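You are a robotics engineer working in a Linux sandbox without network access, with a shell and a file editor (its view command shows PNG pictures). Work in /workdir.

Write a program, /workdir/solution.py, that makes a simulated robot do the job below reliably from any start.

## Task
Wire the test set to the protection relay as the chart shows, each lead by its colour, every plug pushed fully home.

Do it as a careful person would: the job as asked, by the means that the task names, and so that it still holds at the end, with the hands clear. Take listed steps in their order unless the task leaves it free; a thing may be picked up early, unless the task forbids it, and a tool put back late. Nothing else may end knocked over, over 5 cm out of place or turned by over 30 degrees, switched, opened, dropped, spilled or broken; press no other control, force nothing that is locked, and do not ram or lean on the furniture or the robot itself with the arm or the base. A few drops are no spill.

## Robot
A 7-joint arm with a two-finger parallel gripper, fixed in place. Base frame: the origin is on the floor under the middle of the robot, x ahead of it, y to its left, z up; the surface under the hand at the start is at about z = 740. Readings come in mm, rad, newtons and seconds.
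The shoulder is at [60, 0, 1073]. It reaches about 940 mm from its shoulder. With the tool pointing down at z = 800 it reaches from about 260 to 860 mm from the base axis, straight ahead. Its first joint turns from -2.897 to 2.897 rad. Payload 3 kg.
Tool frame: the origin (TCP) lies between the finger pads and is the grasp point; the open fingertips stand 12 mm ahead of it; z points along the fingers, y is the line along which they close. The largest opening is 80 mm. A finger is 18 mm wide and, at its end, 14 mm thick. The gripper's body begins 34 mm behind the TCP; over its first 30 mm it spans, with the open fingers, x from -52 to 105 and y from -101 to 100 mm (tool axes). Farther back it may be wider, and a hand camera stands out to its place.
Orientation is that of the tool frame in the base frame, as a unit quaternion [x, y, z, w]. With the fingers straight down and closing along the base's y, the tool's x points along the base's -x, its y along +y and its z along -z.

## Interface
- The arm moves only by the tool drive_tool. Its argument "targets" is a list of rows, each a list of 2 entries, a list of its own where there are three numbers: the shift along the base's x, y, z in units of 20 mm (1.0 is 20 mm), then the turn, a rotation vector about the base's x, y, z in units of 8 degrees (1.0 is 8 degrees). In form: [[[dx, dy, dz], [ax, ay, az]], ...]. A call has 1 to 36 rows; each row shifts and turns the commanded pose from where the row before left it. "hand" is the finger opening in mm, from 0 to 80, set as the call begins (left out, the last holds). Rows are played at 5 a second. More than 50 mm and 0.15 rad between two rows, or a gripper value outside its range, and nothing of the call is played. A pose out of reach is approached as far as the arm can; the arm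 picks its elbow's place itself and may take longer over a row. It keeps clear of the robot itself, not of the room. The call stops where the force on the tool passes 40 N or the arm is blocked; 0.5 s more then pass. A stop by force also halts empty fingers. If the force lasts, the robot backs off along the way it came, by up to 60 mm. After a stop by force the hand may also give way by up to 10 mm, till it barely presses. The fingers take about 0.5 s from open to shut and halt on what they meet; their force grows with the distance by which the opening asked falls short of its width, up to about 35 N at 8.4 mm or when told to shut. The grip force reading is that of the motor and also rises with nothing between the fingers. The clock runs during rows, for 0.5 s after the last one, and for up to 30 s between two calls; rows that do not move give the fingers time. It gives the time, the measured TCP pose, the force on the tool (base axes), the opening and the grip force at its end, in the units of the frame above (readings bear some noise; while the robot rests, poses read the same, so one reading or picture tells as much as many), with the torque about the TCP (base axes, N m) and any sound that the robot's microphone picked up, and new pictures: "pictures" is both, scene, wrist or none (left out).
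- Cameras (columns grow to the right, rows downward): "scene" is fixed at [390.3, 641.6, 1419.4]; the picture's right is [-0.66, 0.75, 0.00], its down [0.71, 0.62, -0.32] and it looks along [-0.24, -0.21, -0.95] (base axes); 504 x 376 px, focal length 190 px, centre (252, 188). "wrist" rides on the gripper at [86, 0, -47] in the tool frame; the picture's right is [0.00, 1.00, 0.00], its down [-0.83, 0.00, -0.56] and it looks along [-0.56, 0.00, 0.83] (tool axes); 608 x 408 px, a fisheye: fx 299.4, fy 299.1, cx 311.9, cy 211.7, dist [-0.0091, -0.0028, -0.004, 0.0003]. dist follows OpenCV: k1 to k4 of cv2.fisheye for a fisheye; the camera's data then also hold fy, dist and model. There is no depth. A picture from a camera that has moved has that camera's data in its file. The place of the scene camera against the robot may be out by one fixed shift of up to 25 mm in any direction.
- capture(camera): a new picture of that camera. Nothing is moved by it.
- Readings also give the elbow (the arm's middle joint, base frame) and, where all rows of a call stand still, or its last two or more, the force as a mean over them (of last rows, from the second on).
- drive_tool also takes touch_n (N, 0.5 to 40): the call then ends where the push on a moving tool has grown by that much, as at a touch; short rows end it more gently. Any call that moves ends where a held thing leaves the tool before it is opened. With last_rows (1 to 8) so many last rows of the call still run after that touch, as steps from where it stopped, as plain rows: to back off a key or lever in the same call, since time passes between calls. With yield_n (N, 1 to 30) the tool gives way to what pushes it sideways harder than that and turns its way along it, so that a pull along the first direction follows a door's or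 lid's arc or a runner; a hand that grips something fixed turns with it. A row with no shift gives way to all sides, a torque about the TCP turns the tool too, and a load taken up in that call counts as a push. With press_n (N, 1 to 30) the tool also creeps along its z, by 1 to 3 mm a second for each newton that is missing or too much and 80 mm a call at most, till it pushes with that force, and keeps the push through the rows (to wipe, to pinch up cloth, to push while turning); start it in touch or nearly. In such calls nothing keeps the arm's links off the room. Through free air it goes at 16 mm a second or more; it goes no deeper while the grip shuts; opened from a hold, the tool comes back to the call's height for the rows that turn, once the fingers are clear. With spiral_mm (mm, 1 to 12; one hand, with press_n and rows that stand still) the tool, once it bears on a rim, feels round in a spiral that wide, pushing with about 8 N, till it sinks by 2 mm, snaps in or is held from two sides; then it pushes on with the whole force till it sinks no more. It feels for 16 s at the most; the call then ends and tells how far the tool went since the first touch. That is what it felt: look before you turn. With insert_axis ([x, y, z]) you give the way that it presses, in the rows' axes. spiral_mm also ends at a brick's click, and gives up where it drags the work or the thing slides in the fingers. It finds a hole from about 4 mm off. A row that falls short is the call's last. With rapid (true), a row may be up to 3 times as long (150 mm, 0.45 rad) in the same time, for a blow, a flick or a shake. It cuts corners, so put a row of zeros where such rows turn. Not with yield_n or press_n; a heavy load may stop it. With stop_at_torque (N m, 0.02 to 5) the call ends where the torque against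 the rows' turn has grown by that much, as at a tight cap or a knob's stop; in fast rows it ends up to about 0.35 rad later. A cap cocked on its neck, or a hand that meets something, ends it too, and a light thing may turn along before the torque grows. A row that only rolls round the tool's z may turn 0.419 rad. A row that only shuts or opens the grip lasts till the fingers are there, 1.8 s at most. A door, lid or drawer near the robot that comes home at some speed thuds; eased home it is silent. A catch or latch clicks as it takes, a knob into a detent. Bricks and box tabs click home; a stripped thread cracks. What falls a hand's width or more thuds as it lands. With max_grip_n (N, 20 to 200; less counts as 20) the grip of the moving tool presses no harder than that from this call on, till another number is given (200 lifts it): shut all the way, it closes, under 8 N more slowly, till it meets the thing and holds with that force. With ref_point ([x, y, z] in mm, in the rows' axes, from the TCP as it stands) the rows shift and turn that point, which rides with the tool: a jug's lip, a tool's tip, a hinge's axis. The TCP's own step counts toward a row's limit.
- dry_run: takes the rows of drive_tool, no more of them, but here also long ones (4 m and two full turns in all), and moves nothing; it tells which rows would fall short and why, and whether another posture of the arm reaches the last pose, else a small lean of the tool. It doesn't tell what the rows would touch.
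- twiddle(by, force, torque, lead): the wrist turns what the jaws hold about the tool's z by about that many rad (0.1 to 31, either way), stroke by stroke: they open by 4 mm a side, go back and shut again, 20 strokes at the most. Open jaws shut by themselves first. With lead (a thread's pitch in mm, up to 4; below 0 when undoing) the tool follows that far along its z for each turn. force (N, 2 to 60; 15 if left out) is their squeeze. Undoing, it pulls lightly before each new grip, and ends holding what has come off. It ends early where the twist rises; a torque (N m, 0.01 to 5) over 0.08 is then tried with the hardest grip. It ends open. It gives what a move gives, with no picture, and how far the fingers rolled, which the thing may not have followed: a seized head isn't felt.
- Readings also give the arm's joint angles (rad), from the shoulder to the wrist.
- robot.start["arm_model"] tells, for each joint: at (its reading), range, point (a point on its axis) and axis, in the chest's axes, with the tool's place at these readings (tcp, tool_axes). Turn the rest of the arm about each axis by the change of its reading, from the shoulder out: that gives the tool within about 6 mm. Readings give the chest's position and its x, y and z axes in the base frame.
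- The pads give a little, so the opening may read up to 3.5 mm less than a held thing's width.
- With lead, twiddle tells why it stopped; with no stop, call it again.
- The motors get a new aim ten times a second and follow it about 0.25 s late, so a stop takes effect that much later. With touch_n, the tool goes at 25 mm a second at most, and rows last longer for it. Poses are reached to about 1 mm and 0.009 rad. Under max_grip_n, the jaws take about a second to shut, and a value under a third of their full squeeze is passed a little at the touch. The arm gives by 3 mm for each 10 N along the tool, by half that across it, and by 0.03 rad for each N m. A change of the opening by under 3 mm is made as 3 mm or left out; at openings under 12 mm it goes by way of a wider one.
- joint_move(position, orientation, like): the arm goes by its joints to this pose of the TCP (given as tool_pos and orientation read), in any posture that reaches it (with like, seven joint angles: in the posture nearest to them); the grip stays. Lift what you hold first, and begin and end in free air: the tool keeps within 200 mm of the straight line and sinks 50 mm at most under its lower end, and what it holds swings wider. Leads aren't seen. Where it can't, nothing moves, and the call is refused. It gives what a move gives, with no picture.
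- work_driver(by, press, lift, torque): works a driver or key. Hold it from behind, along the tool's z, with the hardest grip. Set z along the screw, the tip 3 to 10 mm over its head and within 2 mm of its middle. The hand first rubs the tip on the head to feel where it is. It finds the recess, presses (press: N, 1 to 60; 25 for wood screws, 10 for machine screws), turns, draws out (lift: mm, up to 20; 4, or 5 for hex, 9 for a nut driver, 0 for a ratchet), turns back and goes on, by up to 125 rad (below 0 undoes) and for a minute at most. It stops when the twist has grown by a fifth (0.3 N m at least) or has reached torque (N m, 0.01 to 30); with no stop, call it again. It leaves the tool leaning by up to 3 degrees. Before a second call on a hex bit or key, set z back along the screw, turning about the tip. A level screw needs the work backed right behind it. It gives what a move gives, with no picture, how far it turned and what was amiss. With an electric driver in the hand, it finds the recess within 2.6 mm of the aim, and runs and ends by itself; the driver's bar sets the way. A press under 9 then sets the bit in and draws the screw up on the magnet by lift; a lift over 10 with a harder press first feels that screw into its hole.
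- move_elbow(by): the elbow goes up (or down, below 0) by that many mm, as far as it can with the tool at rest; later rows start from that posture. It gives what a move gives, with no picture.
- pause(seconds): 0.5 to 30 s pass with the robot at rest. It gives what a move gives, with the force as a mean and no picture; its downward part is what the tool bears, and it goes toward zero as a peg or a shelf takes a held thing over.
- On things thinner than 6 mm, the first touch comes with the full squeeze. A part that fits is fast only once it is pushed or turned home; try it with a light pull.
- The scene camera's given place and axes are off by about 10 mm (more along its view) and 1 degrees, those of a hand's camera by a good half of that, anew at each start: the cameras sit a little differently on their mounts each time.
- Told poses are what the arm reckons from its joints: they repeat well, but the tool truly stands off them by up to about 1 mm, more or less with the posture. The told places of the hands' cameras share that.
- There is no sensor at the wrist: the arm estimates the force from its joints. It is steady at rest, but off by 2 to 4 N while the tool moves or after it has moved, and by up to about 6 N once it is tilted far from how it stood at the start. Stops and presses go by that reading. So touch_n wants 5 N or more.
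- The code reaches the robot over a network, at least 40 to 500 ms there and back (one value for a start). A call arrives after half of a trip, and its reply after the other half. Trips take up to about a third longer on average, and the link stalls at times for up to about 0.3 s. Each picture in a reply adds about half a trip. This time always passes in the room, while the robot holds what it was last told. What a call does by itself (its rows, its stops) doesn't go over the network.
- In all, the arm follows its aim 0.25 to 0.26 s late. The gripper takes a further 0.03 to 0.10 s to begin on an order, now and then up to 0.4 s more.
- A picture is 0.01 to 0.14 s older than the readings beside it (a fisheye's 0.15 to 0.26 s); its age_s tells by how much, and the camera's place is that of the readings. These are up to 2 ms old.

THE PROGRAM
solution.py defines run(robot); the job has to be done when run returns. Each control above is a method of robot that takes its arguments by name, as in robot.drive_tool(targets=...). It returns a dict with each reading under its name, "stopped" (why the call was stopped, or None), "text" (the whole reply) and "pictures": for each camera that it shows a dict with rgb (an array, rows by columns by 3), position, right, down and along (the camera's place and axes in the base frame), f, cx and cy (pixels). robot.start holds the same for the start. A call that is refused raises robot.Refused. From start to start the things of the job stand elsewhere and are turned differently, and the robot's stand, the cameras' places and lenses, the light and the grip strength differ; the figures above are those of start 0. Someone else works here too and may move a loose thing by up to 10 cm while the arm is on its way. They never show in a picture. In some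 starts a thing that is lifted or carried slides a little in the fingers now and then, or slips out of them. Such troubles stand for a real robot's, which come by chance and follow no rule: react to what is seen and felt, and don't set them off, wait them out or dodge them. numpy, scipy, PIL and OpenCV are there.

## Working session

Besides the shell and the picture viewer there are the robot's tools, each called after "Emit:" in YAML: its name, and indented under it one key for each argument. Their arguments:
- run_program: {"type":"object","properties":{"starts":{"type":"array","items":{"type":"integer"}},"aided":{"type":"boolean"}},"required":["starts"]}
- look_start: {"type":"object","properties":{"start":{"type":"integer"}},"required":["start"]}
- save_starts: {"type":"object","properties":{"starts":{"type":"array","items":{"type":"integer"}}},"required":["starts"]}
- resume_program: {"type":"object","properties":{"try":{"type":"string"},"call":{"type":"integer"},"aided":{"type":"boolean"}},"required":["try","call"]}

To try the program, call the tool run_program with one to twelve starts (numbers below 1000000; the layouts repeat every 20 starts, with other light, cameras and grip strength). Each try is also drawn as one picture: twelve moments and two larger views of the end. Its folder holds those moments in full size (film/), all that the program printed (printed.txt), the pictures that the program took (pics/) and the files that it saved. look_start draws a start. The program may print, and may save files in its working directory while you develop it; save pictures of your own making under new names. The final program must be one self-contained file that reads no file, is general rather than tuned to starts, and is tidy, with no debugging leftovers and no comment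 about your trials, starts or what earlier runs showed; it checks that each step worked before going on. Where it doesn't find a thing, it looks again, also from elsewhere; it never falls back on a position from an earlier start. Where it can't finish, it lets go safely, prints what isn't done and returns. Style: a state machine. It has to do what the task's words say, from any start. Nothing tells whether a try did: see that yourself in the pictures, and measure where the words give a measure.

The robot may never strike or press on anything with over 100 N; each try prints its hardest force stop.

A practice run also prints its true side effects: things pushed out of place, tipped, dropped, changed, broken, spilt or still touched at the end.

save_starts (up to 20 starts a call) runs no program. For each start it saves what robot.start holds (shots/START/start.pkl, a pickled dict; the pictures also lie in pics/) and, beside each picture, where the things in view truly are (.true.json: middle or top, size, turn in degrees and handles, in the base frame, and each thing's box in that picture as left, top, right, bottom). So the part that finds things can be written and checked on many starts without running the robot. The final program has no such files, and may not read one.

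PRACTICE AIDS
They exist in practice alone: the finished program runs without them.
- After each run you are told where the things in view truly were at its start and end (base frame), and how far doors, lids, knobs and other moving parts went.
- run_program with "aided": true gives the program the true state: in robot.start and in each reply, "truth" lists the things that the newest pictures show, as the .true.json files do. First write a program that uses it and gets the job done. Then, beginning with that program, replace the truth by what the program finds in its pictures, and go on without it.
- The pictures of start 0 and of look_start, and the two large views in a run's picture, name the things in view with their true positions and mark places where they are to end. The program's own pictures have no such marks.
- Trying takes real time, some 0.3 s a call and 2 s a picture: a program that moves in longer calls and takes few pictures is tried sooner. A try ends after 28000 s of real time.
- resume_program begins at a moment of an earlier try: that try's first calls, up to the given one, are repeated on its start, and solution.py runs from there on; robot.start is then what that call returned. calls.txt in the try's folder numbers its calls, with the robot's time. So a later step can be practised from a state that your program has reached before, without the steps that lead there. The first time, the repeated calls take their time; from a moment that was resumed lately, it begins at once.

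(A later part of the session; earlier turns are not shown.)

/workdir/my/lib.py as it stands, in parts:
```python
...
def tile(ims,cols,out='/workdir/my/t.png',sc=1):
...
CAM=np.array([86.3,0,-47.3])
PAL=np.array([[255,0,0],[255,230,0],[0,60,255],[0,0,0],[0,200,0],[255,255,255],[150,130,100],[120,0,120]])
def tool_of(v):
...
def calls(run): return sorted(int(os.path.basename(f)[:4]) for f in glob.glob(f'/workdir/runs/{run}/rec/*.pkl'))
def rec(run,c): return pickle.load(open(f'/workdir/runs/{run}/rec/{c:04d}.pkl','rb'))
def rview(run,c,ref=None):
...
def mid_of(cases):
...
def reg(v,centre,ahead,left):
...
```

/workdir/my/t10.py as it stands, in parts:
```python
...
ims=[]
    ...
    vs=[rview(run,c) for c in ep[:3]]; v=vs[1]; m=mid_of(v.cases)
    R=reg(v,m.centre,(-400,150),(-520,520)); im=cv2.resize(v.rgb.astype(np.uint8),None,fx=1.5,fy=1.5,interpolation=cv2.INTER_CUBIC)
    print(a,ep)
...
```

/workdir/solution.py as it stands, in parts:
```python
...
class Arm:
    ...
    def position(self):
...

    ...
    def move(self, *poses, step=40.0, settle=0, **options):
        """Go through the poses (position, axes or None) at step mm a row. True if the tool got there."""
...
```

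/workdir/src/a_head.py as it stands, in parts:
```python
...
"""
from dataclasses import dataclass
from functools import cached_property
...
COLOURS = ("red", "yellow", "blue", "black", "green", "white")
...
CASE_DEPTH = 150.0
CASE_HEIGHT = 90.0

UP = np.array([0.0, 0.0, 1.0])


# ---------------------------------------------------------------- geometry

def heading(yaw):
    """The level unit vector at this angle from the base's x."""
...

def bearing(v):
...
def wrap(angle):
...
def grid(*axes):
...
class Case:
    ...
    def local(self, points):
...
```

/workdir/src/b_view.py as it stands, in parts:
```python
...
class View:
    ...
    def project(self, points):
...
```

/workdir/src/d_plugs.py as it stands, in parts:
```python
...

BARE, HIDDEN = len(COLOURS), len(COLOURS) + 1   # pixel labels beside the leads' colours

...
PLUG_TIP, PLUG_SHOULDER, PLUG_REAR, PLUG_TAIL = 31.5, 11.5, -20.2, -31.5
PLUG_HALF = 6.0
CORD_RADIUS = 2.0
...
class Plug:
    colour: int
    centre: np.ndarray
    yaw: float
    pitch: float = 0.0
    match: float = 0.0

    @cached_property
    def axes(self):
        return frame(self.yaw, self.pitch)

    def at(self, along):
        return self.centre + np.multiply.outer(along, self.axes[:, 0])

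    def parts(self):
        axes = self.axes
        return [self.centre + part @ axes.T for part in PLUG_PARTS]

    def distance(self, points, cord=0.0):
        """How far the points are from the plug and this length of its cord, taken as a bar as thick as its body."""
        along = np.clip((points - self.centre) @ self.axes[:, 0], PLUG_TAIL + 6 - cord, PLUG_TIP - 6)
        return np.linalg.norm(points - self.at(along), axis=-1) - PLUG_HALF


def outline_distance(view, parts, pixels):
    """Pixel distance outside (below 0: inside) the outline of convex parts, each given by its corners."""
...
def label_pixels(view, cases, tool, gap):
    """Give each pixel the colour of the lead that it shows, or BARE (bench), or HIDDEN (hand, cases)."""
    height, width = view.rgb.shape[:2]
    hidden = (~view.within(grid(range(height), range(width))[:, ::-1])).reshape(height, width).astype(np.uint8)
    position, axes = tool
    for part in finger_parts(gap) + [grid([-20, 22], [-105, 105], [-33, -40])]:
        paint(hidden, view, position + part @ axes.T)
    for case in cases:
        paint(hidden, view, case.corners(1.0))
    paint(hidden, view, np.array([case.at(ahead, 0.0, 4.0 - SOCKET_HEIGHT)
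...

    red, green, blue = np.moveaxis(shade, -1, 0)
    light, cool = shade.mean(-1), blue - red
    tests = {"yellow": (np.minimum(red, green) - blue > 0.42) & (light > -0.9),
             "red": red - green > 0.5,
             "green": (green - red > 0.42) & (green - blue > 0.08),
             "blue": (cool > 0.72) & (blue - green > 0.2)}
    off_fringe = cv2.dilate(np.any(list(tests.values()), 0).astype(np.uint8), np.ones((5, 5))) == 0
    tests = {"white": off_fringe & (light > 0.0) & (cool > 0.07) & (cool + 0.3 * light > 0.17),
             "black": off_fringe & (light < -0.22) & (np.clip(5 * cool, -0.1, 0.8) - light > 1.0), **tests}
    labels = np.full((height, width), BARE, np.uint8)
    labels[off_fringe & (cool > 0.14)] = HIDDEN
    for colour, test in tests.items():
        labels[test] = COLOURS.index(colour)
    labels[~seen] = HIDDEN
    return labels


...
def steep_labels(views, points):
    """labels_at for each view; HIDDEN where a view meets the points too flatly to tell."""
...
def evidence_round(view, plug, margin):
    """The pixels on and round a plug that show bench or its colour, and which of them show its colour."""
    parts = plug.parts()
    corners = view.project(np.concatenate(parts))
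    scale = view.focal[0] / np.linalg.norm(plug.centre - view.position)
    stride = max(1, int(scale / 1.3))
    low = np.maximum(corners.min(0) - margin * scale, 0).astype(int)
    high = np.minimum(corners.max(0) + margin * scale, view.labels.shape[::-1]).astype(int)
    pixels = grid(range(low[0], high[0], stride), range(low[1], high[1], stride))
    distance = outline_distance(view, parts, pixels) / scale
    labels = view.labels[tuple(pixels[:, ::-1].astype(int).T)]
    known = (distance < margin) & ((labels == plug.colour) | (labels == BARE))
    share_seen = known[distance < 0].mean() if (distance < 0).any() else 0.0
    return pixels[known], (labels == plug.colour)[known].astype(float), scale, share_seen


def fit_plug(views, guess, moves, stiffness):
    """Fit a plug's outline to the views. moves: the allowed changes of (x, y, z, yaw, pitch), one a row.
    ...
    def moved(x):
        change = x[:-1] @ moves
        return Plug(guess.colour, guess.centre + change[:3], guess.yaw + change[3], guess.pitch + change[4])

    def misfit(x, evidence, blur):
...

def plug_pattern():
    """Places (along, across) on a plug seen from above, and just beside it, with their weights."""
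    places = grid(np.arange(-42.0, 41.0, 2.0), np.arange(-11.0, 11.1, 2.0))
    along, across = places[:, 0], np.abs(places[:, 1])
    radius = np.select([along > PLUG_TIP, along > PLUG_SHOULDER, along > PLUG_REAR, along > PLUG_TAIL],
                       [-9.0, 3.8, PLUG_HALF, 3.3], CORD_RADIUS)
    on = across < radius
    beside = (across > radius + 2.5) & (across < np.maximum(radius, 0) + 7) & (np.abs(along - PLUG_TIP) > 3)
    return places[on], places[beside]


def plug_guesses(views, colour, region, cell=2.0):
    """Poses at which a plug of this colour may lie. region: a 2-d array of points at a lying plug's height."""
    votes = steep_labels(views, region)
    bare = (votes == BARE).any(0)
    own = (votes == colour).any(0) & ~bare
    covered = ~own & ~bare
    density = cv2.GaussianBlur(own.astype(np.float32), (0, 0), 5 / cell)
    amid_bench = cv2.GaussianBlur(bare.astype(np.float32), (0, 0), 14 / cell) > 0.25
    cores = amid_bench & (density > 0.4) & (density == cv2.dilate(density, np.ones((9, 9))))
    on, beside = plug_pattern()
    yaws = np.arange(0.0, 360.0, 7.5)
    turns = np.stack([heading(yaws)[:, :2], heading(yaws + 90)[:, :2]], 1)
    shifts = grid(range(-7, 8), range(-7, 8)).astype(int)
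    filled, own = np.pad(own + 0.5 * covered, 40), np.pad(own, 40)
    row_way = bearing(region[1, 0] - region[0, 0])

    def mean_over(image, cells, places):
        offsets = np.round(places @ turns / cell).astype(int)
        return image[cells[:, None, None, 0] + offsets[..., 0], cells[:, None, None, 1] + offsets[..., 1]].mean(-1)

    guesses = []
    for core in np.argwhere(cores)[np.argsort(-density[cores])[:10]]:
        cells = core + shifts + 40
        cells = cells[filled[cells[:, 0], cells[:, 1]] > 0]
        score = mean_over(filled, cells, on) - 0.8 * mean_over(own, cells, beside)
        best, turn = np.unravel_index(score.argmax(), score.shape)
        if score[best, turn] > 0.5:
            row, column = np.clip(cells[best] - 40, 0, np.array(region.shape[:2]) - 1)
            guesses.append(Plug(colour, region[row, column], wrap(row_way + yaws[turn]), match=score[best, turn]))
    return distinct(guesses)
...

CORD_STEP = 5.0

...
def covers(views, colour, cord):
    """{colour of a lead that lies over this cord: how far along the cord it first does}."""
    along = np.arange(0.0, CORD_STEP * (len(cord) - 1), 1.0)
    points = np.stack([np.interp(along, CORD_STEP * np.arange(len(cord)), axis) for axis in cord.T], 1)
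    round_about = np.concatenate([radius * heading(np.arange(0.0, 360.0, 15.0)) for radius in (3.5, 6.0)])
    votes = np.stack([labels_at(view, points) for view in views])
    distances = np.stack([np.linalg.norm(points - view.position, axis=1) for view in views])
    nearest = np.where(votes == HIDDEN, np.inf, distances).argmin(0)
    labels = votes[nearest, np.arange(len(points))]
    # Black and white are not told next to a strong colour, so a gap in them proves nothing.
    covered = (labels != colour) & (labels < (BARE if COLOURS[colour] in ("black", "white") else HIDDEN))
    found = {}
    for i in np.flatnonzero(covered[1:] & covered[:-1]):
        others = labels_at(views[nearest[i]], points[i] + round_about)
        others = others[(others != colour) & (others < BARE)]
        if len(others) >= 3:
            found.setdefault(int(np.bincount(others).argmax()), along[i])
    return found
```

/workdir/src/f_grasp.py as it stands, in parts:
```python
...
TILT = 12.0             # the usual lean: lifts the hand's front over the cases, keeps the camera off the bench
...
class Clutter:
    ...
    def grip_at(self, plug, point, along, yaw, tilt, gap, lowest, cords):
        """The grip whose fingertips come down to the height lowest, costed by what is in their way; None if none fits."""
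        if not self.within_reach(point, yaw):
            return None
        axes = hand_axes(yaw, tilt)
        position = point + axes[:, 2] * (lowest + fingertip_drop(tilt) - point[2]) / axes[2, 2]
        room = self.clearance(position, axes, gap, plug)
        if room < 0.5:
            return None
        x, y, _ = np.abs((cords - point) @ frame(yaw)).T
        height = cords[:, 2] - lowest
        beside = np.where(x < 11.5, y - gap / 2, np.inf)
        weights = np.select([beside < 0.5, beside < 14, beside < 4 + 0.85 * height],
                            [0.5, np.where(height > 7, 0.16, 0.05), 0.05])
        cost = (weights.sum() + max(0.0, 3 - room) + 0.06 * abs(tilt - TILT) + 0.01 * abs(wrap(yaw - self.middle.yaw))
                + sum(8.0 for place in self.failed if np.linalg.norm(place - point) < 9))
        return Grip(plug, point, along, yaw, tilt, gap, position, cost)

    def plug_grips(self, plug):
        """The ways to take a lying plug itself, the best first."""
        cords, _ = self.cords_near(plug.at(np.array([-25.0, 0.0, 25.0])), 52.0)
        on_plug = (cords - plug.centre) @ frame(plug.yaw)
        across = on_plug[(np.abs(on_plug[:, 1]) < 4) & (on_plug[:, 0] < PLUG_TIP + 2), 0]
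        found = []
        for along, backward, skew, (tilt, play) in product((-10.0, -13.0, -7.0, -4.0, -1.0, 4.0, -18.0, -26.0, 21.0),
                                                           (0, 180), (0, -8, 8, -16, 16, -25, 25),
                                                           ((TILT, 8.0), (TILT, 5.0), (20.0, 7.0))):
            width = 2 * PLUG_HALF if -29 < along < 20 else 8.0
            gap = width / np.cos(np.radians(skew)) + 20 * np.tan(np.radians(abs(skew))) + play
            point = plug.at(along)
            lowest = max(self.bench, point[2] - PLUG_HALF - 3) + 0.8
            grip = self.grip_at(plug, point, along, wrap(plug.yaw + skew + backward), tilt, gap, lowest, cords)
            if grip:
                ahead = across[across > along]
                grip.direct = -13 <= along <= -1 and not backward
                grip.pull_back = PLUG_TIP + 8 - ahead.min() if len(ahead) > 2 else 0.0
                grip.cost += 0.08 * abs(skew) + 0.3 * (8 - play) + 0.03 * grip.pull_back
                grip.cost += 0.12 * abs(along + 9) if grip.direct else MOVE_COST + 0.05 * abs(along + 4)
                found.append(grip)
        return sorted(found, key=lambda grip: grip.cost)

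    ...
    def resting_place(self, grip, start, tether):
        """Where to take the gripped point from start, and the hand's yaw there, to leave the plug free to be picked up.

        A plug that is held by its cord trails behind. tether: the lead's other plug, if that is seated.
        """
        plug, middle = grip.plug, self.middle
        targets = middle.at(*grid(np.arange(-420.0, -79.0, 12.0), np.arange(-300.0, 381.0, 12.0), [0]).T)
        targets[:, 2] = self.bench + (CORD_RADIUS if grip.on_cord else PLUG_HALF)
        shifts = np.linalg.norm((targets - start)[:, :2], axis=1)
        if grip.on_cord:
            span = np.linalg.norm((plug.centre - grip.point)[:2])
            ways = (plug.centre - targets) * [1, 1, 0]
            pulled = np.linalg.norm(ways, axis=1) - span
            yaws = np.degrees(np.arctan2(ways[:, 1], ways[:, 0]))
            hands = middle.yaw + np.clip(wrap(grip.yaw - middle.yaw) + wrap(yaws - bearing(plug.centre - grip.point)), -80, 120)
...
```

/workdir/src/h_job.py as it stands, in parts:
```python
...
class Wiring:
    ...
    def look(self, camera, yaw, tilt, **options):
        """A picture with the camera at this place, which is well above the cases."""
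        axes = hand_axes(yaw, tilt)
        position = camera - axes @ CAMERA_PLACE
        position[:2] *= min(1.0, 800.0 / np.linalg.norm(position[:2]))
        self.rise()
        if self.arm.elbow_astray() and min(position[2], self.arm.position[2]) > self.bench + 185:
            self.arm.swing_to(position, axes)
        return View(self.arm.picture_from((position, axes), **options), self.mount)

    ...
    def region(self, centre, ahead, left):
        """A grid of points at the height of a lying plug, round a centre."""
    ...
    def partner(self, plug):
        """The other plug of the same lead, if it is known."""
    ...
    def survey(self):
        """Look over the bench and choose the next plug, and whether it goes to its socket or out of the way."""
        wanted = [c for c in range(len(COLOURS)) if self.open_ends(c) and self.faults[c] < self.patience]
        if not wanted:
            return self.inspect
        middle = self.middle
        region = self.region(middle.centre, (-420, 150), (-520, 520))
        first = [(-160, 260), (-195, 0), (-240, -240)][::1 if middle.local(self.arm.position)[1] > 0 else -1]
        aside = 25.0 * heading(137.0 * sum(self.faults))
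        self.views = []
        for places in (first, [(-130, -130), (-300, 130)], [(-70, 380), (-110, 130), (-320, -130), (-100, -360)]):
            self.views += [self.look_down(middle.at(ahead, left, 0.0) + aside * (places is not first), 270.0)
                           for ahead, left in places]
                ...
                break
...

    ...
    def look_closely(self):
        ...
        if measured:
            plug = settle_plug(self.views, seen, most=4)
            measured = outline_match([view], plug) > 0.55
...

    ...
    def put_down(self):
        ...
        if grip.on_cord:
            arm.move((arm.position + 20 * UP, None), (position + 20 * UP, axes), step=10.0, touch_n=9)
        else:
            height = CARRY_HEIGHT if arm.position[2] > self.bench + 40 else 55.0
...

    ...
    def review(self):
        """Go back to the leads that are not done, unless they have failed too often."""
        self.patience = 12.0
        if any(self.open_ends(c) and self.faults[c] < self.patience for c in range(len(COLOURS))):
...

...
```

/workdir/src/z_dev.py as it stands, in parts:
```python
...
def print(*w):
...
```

View /workdir/my/t.png

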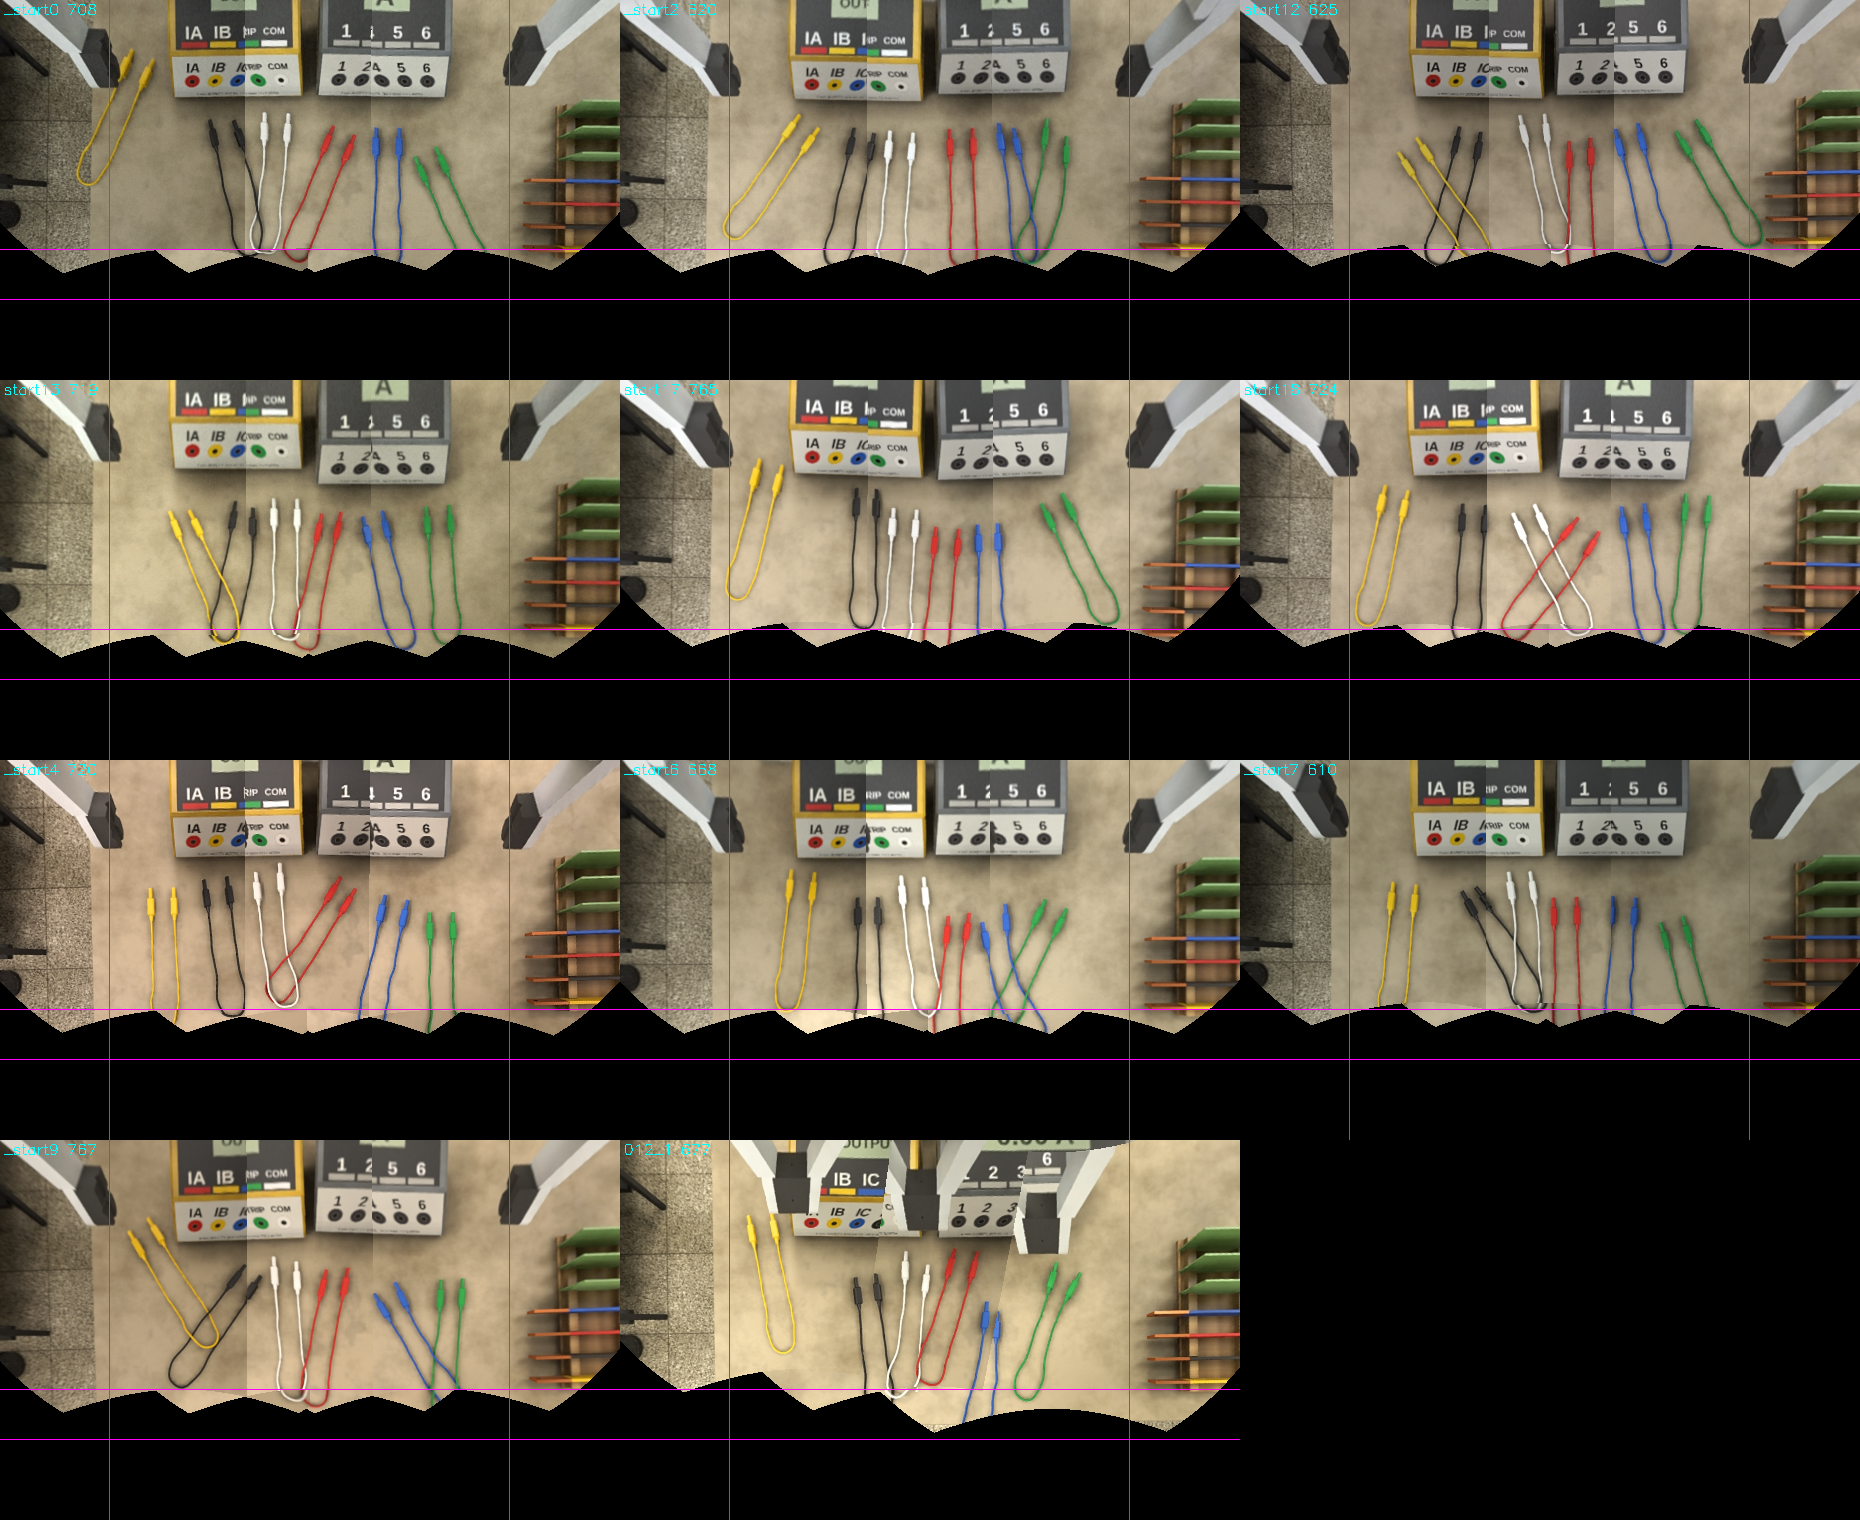

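```bash
cd /workdir && cp -r src my/src_v2 && python3 - <<'E'
import re
p='src/d_plugs.py'; s=open(p).read()
s=s.replace('''    match: float = 0.0

    @cached_property''','''    match: float = 0.0
    twin: "Plug" = None     # the lead's other plug, whose colour is no evidence against this one

    @cached_property''')
s=s.replace('''    tests = {"white": off_fringe & (light > 0.0) & (cool > 0.07) & (cool + 0.3 * light > 0.17),
             "black": off_fringe & (light < -0.22) & (np.clip(5 * cool, -0.1, 0.8) - light > 1.0), **tests}
    labels = np.full((height, width), BARE, np.uint8)
    labels[off_fringe & (cool > 0.14)] = HIDDEN
''','''    tests = {"white": off_fringe & (light > 0.0) & (cool > 0.07) & (cool + 0.3 * light > 0.17),
             "black": off_fringe & (light < -0.22) & (np.clip(5 * cool, -0.1, 0.8) - light > 1.0), **tests}
    near_plain = cv2.dilate((tests["white"] | tests["black"]).astype(np.uint8), np.ones((7, 7))) > 0
    labels = np.full((height, width), BARE, np.uint8)
    labels[np.where(off_fringe, cool > 0.14, near_plain | ((cool > 0.14) & (light > 0.05)))] = HIDDEN
''')
s=s.replace('''    known = (distance < margin) & ((labels == plug.colour) | (labels == BARE))
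''','''    known = (distance < margin) & ((labels == plug.colour) | (labels == BARE))
    if plug.twin is not None and plug.twin.distance(plug.centre) < 70:
        known &= (distance < 0) | (outline_distance(view, plug.twin.parts(), pixels) > 2.0 * scale)
''')
s=s.replace('''        return Plug(guess.colour, guess.centre + change[:3], guess.yaw + change[3], guess.pitch + change[4])
''','''        return replace(guess, centre=guess.centre + change[:3], yaw=guess.yaw + change[3], pitch=guess.pitch + change[4])
''')
a=s.index('def plug_pattern():'); b=s.index('CORD_STEP = 5.0')
s=s[:a]+'''def plug_pattern():
    """Places (along, across) on a plug seen from above, just to its left, just to its right and before its tip."""
    places = grid(np.arange(-42.0, 41.0, 2.0), np.arange(-11.0, 11.1, 2.0))
    along, across = places[:, 0], np.abs(places[:, 1])
    radius = np.select([along > PLUG_SHOULDER, along > PLUG_REAR, along > PLUG_TAIL], [3.8, PLUG_HALF, 3.3], CORD_RADIUS)
    beside = (across > radius + 2.5) & (across < radius + 7) & (along < PLUG_TIP)
    return (places[(across < radius) & (along < PLUG_TIP)], places[beside & (places[:, 1] > 0)],
            places[beside & (places[:, 1] < 0)], places[(along > PLUG_TIP + 3) & (across < 6)])


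def plug_guesses(views, colour, region, cell=2.0):
    """Poses at which a plug of this colour may lie. region: a 2-d array of points at a lying plug's height.

    One free side is enough, as the lead's other plug may lie against the other.
    """
    votes = steep_labels(views, region)
    bare = (votes == BARE).any(0)
    own = (votes == colour).any(0) & ~bare
    density = cv2.GaussianBlur(own.astype(np.float32), (0, 0), 5 / cell)
    cores = (density > 0.4) & (density == cv2.dilate(density, np.ones((9, 9))))
    filled, own = np.pad(own + 0.5 * (~own & ~bare), 40), np.pad(own, 40)
    yaws = np.arange(0.0, 360.0, 7.5)
    turns = np.stack([heading(yaws)[:, :2], heading(yaws + 90)[:, :2]], 1)
    on, *round_about = [np.round(places @ turns / cell).astype(int) + 40 for places in plug_pattern()]
    shifts = grid(range(-9, 10), range(-9, 10)).astype(int)
    row_way = bearing(region[1, 0] - region[0, 0])

    def mean_over(image, cells, offsets):
        return image[cells[:, None, None, 0] + offsets[..., 0], cells[:, None, None, 1] + offsets[..., 1]].mean(-1)

    guesses = []
    for core in np.argwhere(cores)[np.argsort(-density[cores])[:8]]:
        cells = np.clip(core + shifts, 0, np.array(region.shape[:2]) - 1)
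        cells = cells[~bare[cells[:, 0], cells[:, 1]]]
        left, right, before = (mean_over(own, cells, offsets) for offsets in round_about)
        score = mean_over(filled, cells, on) - 0.7 * np.minimum(left, right) - 0.15 * np.maximum(left, right) - 0.15 * before
        points = region[cells[:, 0], cells[:, 1]]
        for _ in range(2):
            best, turn = np.unravel_index(score.argmax(), score.shape)
            if score[best, turn] > 0.55:
                guesses.append(Plug(colour, points[best], wrap(row_way + yaws[turn]), match=score[best, turn]))
                score[guesses[-1].distance(points[:, None] - 4.0 * heading(row_way + yaws)) < 4] = 0
    return distinct(guesses)


def distinct(plugs):
    kept = []
    for plug in sorted(plugs, key=lambda p: -p.match):
        if all(other.distance(plug.at(-4.0)) > 2 for other in kept):
            kept.append(plug)
    return kept


def settle_plug(views, guess, twin, most=2):
    """The best fit of a lying plug near the guess, pointing either way, to the most nearest views."""
    guess = replace(guess, twin=twin, match=0.0)
    views = sorted((v for v in views if evidence_round(v, guess, 1.0)[3] > 0.3),
                   key=lambda v: np.linalg.norm(v.position - guess.centre))[:most]
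    if not views:
        return guess
    turned = replace(guess, centre=guess.at(PLUG_SHOULDER + PLUG_REAR), yaw=wrap(guess.yaw + 180), pitch=-guess.pitch)
    free = [0, 1, 2, 3, 4] if len(views) > 1 else [0, 1, 3]
    stiffness = np.array([0.02, 0.02, 0.5, 0.02, 0.4])[free]
    return max((fit_plug(views, g, np.eye(5)[free], stiffness) for g in (guess, turned)), key=lambda p: p.match)


def find_plugs(views, colour, region, count):
    """Up to count plugs of this colour that lie in the region, on the bench or else on a heap of cords."""
    found = []
    for lift in (0.0, 10.0, 20.0):
        guesses = [guess for guess in plug_guesses(views, colour, region + lift * UP)
                   if all(plug.distance(guess.at(-4.0)) > 3 for plug in found)][:4]
        for guess in guesses:
            others = [other for other in found + guesses if guess.distance(other.at(-4.0)) > 2 and count == 2]
            plug = settle_plug(views, guess, min(others, key=lambda other: guess.distance(other.centre), default=None))
            if plug.match > 0.62 and plug.centre[2] < region[0, 0, 2] + 30:
                found = distinct(found + [plug])
        if len(found) >= count:
            break
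    return found[:count]


'''+s[b:]
open(p,'w').write(s)
p='src/a_head.py'; s=open(p).read()
s=s.replace('import dataclass','import dataclass, replace')
open(p,'w').write(s)
E
cat > my/t15.py <<'E'
# detection on all surveys (first 3 views only); reports misses.  args: runs
exec(open('/workdir/my/lib.py').read())
def surveys(run):
    out=[];cur=[];last=-9
    for c in calls(run):
        s=rec(run,c)['state']
        if s=='survey':
            if c-last>2 and cur: out.append(cur); cur=[]
            cur.append(c); last=c
        elif cur: out.append(cur); cur=[]
    return [x for x in out+[cur] if len(x)>=3]
def draw_plug(im,v,p,sc,col=(255,0,255)):
    for part in p.parts()[:3]:
        cv2.polylines(im,[cv2.convexHull(np.round(v.project(part)*sc+(sc-1)/2).astype(np.int32))],True,col,1)
if __name__=='__main__':
  for run in sys.argv[1:]:
    T=0;n=0;low=[]
    for ep in surveys(run):
        vs=[rview(run,c) for c in ep[:3]]; v=vs[1]; m=mid_of(v.cases); R=reg(v,m.centre,(-350,150),(-430,430))
        for col in range(6):
            k=sum((col,w) not in v.d['seated'] for w in (0,1))
            if not k: continue
            t=time.time(); ps=find_plugs(vs,col,R,k); T+=time.time()-t; n+=1
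            if len(ps)<k or min(p.match for p in ps)<0.75 or max(abs(wrap(p.yaw-m.yaw)) for p in ps)>100:
                print(run,ep[0],COLOURS[col],f'{len(ps)}/{k}',[(m.local(p.centre).round().tolist(),round(wrap(p.yaw-m.yaw)),round(float(p.match),2)) for p in ps],flush=True)
    print(run,n,'calls %.2f s each'%(T/n))
E
(python3 my/t15.py 012_start0 012_start2 > my/o1.txt 2>&1 &  python3 my/t15.py 012_start1 012_start4 > my/o2.txt 2>&1; wait); cat my/o1.txt my/o2.txt
```

```text
012_start0 61 calls 0.98 s each
012_start2 71 calls 0.77 s each
012_start1 50 calls 0.81 s each
012_start4 64 calls 0.95 s each
```

```bash
cd /workdir && rm -f my/t.png && cat > my/t16.py <<'E'
# draw found plugs of a colour.  args run:firstcall:colour
__name__='x'; exec(open('/workdir/my/t15.py').read())
ims=[]
for a in sys.argv[1:]:
    run,c,col=a.split(':'); ep=[e for e in surveys(run) if e[0]<=int(c)][-1]; col=COLOURS.index(col)
    vs=[rview(run,c) for c in ep[:3]]; v=vs[1]; m=mid_of(v.cases); R=reg(v,m.centre,(-350,150),(-430,430))
    k=sum((col,w) not in v.d['seated'] for w in (0,1)); ps=find_plugs(vs,col,R,k)
    print(a,ep,[(m.local(p.centre).round().tolist(),round(wrap(p.yaw-m.yaw)),round(p.pitch),round(float(p.match),2)) for p in ps])
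    ctr=np.mean([p.centre for p in ps],0) if ps else m.at(-150,0,-40)
    for v in sorted(vs,key=lambda v:np.linalg.norm(v.position-ctr))[:2]:
        sc=3; u=v.project(ctr).astype(int); u=np.clip(u,60,np.array([548,348]))
        for base in (v.rgb,PAL[v.labels]):
            im=cv2.resize(base.astype(np.uint8),None,fx=sc,fy=sc,interpolation=cv2.INTER_NEAREST)
            for p in ps: draw_plug(im,v,p,sc)
            ims.append(im[(u[1]-60)*sc:(u[1]+60)*sc,(u[0]-60)*sc:(u[0]+60)*sc][::-1,::-1])
tile(ims,4)
E
python3 my/t16.py 012_start0:215:black 012_start0:181:black 012_start1:225:blue 012_start1:284:blue 012_start4:204:white
```

```text
Traceback (most recent call last):
  File "/workdir/my/t16.py", line 2, in <module>
    __name__='x'; exec(open('/workdir/my/t15.py').read())
                  ~~~~^^^^^^^^^^^^^^^^^^^^^^^^^^^^^^^^^^^
  File "<string>", line 2, in <module>
  File "<string>", line 3, in <module>
  File "/workdir/src/d_plugs.py", line 33, in <module>
    @dataclass
     ^^^^^^^^^
AttributeError: 'NoneType' object has no attribute '__dict__'. Did you mean: '__dir__'?
```

View /workdir/my/t.png

```text
The path /workdir/my/t.png does not exist. Please provide a valid path.
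```

```bash
cd /workdir && sed -i 's/    twin: "Plug" = None     # /    twin: object = None     # /' src/d_plugs.py && python3 my/t16.py 012_start0:215:black 012_start0:181:black 012_start1:225:blue 012_start1:284:blue 012_start4:204:white
```

```text
012_start0:215:black [215, 216, 217, 218, 219] [([-164.0, 198.0, -39.0], 64, -1, 0.84), ([-166.0, 169.0, -38.0], 55, 0, 0.82)]
012_start0:181:black [181, 182, 183] [([-117.0, 229.0, -37.0], 48, 0, 0.9), ([-127.0, 245.0, -36.0], 60, -1, 0.89)]
012_start1:225:blue [225, 226, 227, 228, 229, 230, 231, 232, 233, 234, 235, 236, 237, 238, 239, 240, 241, 242] [([-152.0, -90.0, -39.0], -3, -1, 0.89), ([-145.0, -102.0, -39.0], -2, 0, 0.89)]
012_start1:284:blue [284, 285, 286, 287, 288, 289, 290, 291, 292] [([-144.0, -102.0, -39.0], -1, -2, 0.92), ([-151.0, -89.0, -40.0], -5, 0, 0.9)]
012_start4:204:white [203, 204, 205, 206, 207, 208, 209, 210, 211] [([-161.0, 147.0, -37.0], -26, -2, 0.93), ([-105.0, 86.0, -37.0], -15, -1, 0.89)]
```

View /workdir/my/t.png

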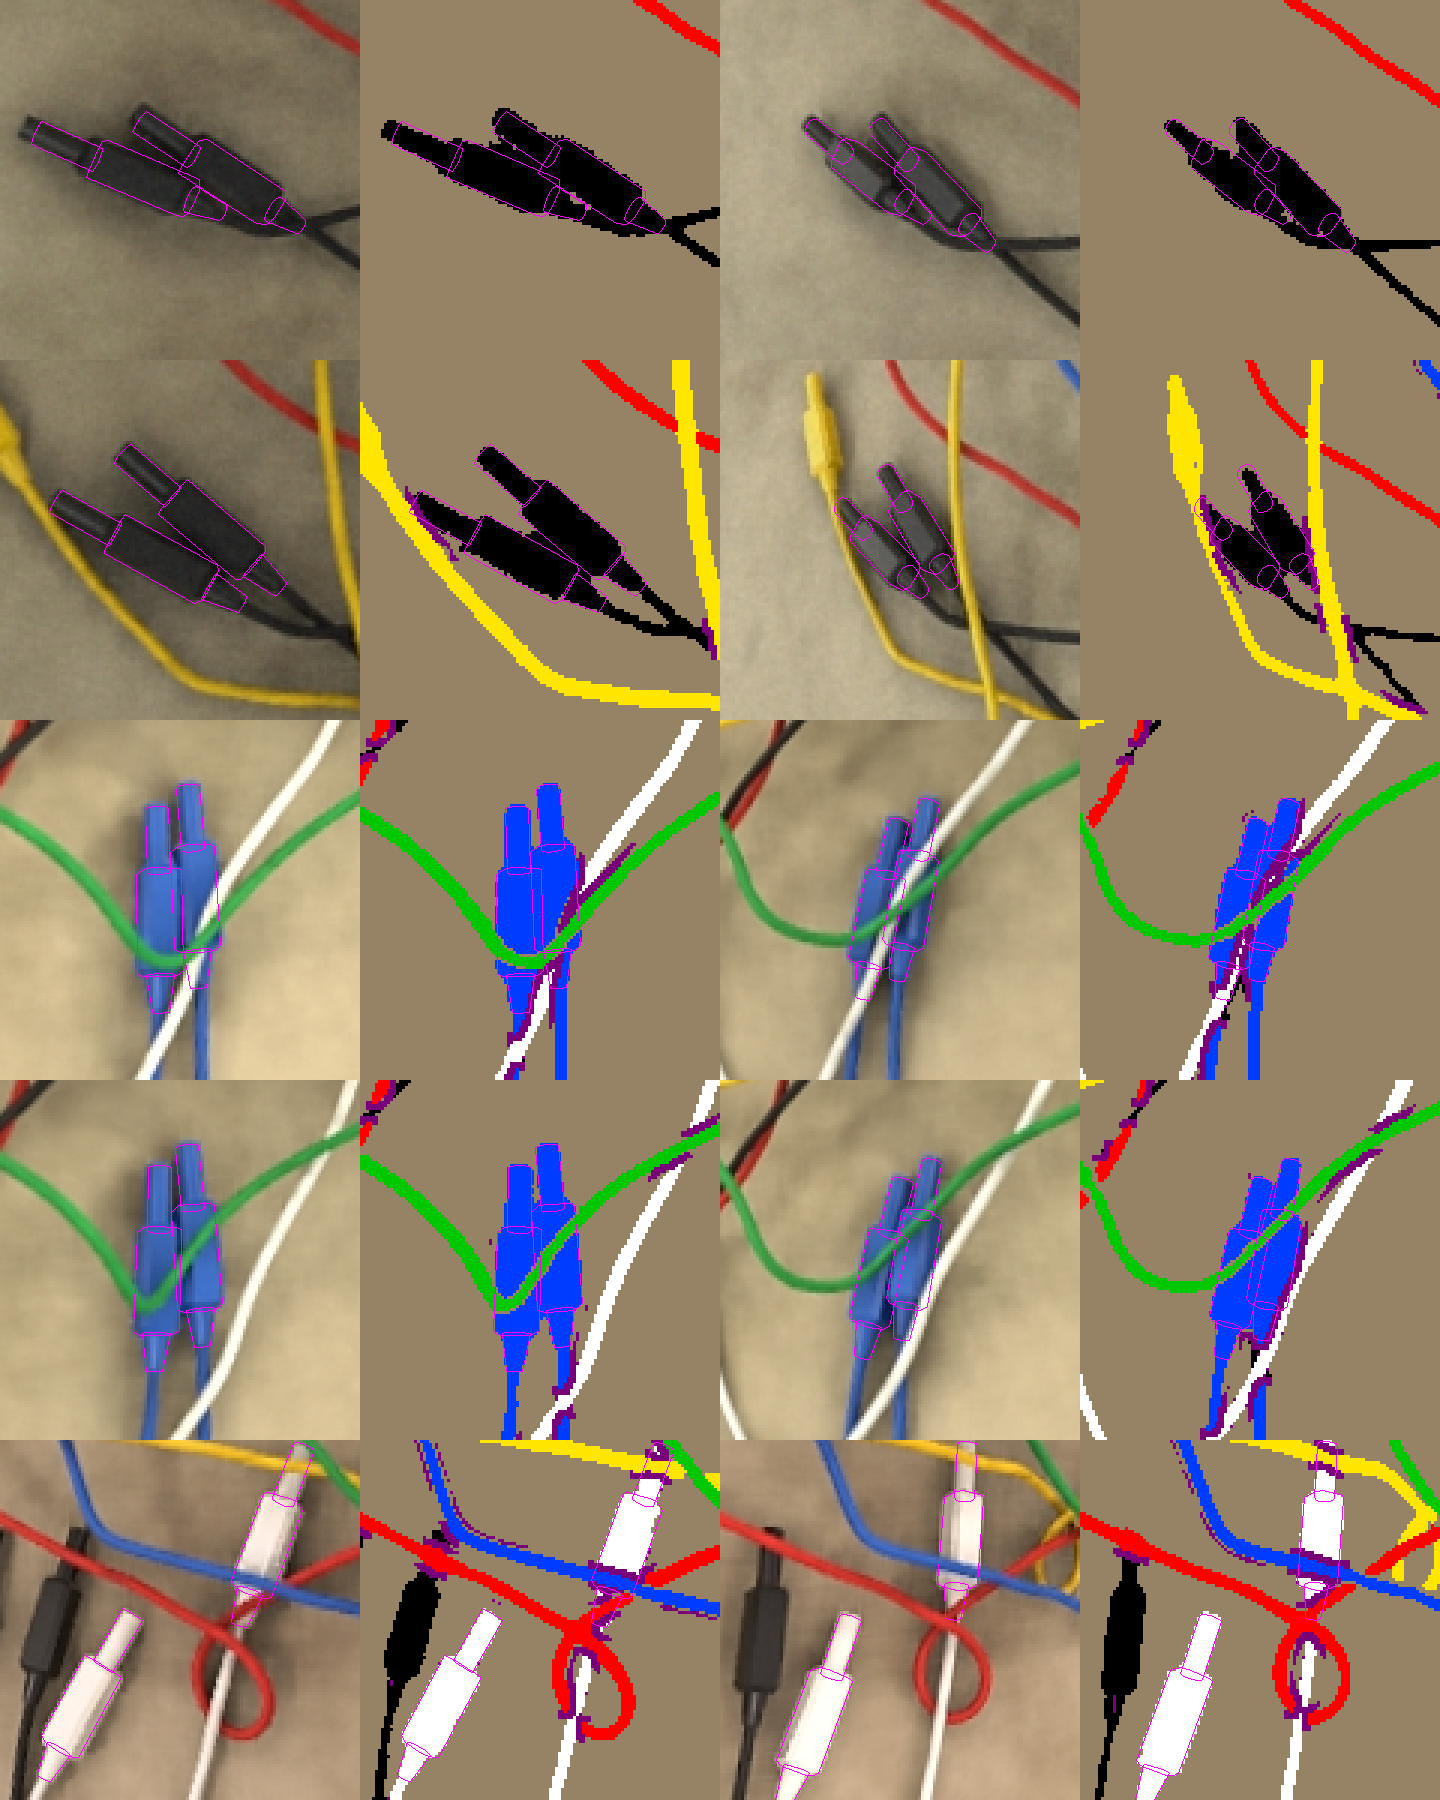

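```bash
cd /workdir && python3 - <<'E'
def sub(p,*pairs):
    s=open(p).read()
    for a,b in pairs:
        assert s.count(a)==1,(p,a,s.count(a))
        s=s.replace(a,b)
    open(p,'w').write(s)
sub('src/d_plugs.py',
("BARE, HIDDEN = len(COLOURS), len(COLOURS) + 1   # pixel labels beside the leads' colours","BARE, HIDDEN, UNCLEAR = range(len(COLOURS), len(COLOURS) + 3)   # pixel labels beside the leads' colours"),
("near_plain | ((cool > 0.14) & (light > 0.05)))] = HIDDEN","near_plain | ((cool > 0.14) & (light > 0.05)))] = UNCLEAR"),
('''or BARE (bench), or HIDDEN (hand, cases)."""''','''or BARE (bench), HIDDEN (hand, cases) or UNCLEAR."""'''),
('''    covered = (labels != colour) & (labels < (BARE if COLOURS[colour] in ("black", "white") else HIDDEN))
''','''    covered = (labels != colour) & (labels < BARE if COLOURS[colour] in ("black", "white") else labels != HIDDEN)
'''))
sub('src/f_grasp.py',
('''        weights = np.select([beside < 0.5, beside < 14, beside < 4 + 0.85 * height],
                            [0.5, np.where(height > 7, 0.16, 0.05), 0.05])
''','''        trodden = 0.3 if point[2] < self.bench + 2 * CORD_RADIUS + 0.5 else np.where(height > 7, 0.2, 0.05)
        weights = np.select([beside < 0.5, beside < 14, beside < 4 + 0.85 * height], [0.5, trodden, 0.05])
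'''),
('''        for along, backward, skew, (tilt, play) in product((-10.0, -13.0, -7.0, -4.0, -1.0, 4.0, -18.0, -26.0, 21.0),
                                                           (0, 180), (0, -8, 8, -16, 16, -25, 25),
                                                           ((TILT, 8.0), (TILT, 5.0), (20.0, 7.0))):
''','''        places = [*product((-10.0, -13.0, -7.0, -4.0, -1.0, 4.0, -18.0, -26.0, 21.0), (0, -8, 8, -16, 16, -25, 25)),
                  *product((-5.0,), (-35, 35, -45, 45))]
        for (along, skew), backward, (tilt, play) in product(places, (0, 180), ((TILT, 8.0), (TILT, 5.0), (20.0, 7.0))):
'''),
("grip.cost += 0.08 * abs(skew) + 0.3","grip.cost += 0.003 * skew ** 2 + 0.02 * abs(skew) + 0.3"),
("np.arange(-420.0, -79.0, 12.0), np.arange(-300.0, 381.0, 12.0)","np.arange(30.0 - WORK_DEPTH, -79.0, 12.0), np.arange(-300.0, 381.0, 12.0)"),
)
sub('src/a_head.py',
("CASE_HEIGHT = 90.0\n","CASE_HEIGHT = 90.0\n\n# The free part of the bench, from the middle between the two rows of sockets.\nWORK_DEPTH = 355.0\nWORK_HALF_WIDTH = 430.0\n"))
sub('src/h_job.py',
("(-420, 150), (-520, 520))","(-WORK_DEPTH, CASE_DEPTH), (-WORK_HALF_WIDTH, WORK_HALF_WIDTH))"),
("settle_plug(self.views, seen, most=4)","settle_plug(self.views, seen, self.partner(seen), most=4)"),
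('''            arm.move((arm.position + 20 * UP, None), (position + 20 * UP, axes), step=10.0, touch_n=9)
''','''            arm.move((arm.position + 15 * UP, None), ((arm.position + position) / 2 + 40 * UP, axes),
                     (position + 15 * UP, axes), step=10.0, touch_n=11)
'''),
("self.patience = 12.0","self.patience = 18.0"),
("position[:2] *= min(1.0, 800.0 / np.linalg.norm(position[:2]))","position[:2] *= min(1.0, 790.0 / np.linalg.norm(position[:2]))"),
)
E
sed -i 's/\[120,0,120\]\])/[120,0,120],[255,120,255]])/' my/lib.py; sed -i 's/(-400,150),(-520,520)/(-355,150),(-430,430)/' my/t10.py my/t11.py
sh my/build.sh && python3 -m py_compile solution.py && rm -f my/t.png && python3 my/t11.py 012_start2:9 012_start0:16 012_start1:12 012_start4:13
```

```text
012_start2:9 [135, 136, 137, 138]
   red [-61. -23. -38.] yaw -52 0.75s along -56.5 yaw -22 tilt 16.0 cost 15.5 pull 0 False -> [-229.   -0.  -43.] 20 0.12s
   blue [-118. -147.  -39.] yaw 7 0.31s along -46.5 yaw 6 tilt 16.0 cost 9.1 pull 0 False -> [-217. -144.  -43.] -4 0.13s
   blue [-131. -179.  -39.] yaw 8 0.09s along -10.0 yaw 8 tilt 12.0 cost 2.3 pull 0 True 
   green [-108. -273.  -39.] yaw -2 0.08s along -10.0 yaw -2 tilt 12.0 cost 0.1 pull 0 True 
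   green [ -75. -232.  -39.] yaw -7 0.10s along -13.0 yaw 1 tilt 12.0 cost 4.8 pull 36 True 
012_start0:16 [221, 222, 223, 224, 225, 226]
   black [-162.  200.  -40.] yaw 64 0.36s along 21.0 yaw 56 tilt 12.0 cost 9.2 pull 0 False -> [-157.  228.  -39.] 0 0.16s
   black [-165.  169.  -41.] yaw 54 0.08s along -13.0 yaw 70 tilt 12.0 cost 4.3 pull 0 True 
012_start1:12 [247, 248, 249, 250, 251, 252, 253, 254, 255, 256, 257, 258, 259, 260, 261, 262, 263, 264, 265]
012_start4:13 [203, 204, 205, 206, 207, 208, 209, 210, 211, 212]
   black [-134.  199.  -40.] yaw -6 0.13s along -10.0 yaw -6 tilt 12.0 cost 0.2 pull 0 True 
   black [-134.  164.  -39.] yaw -11 0.97s along -66.5 yaw -7 tilt 16.0 cost 12.1 pull 0 False -> [-277.  240.  -43.] -26 0.20s
   white [-161.  147.  -38.] yaw -26 0.14s along -26.0 yaw -26 tilt 12.0 cost 8.4 pull 0 False -> [-193.  132.  -39.] 0 0.27s
   white [-105.   85.  -39.] yaw -15 0.47s along -86.5 yaw -11 tilt 16.0 cost 10.0 pull 0 False -> [-289.  132.  -43.] -12 0.20s
```

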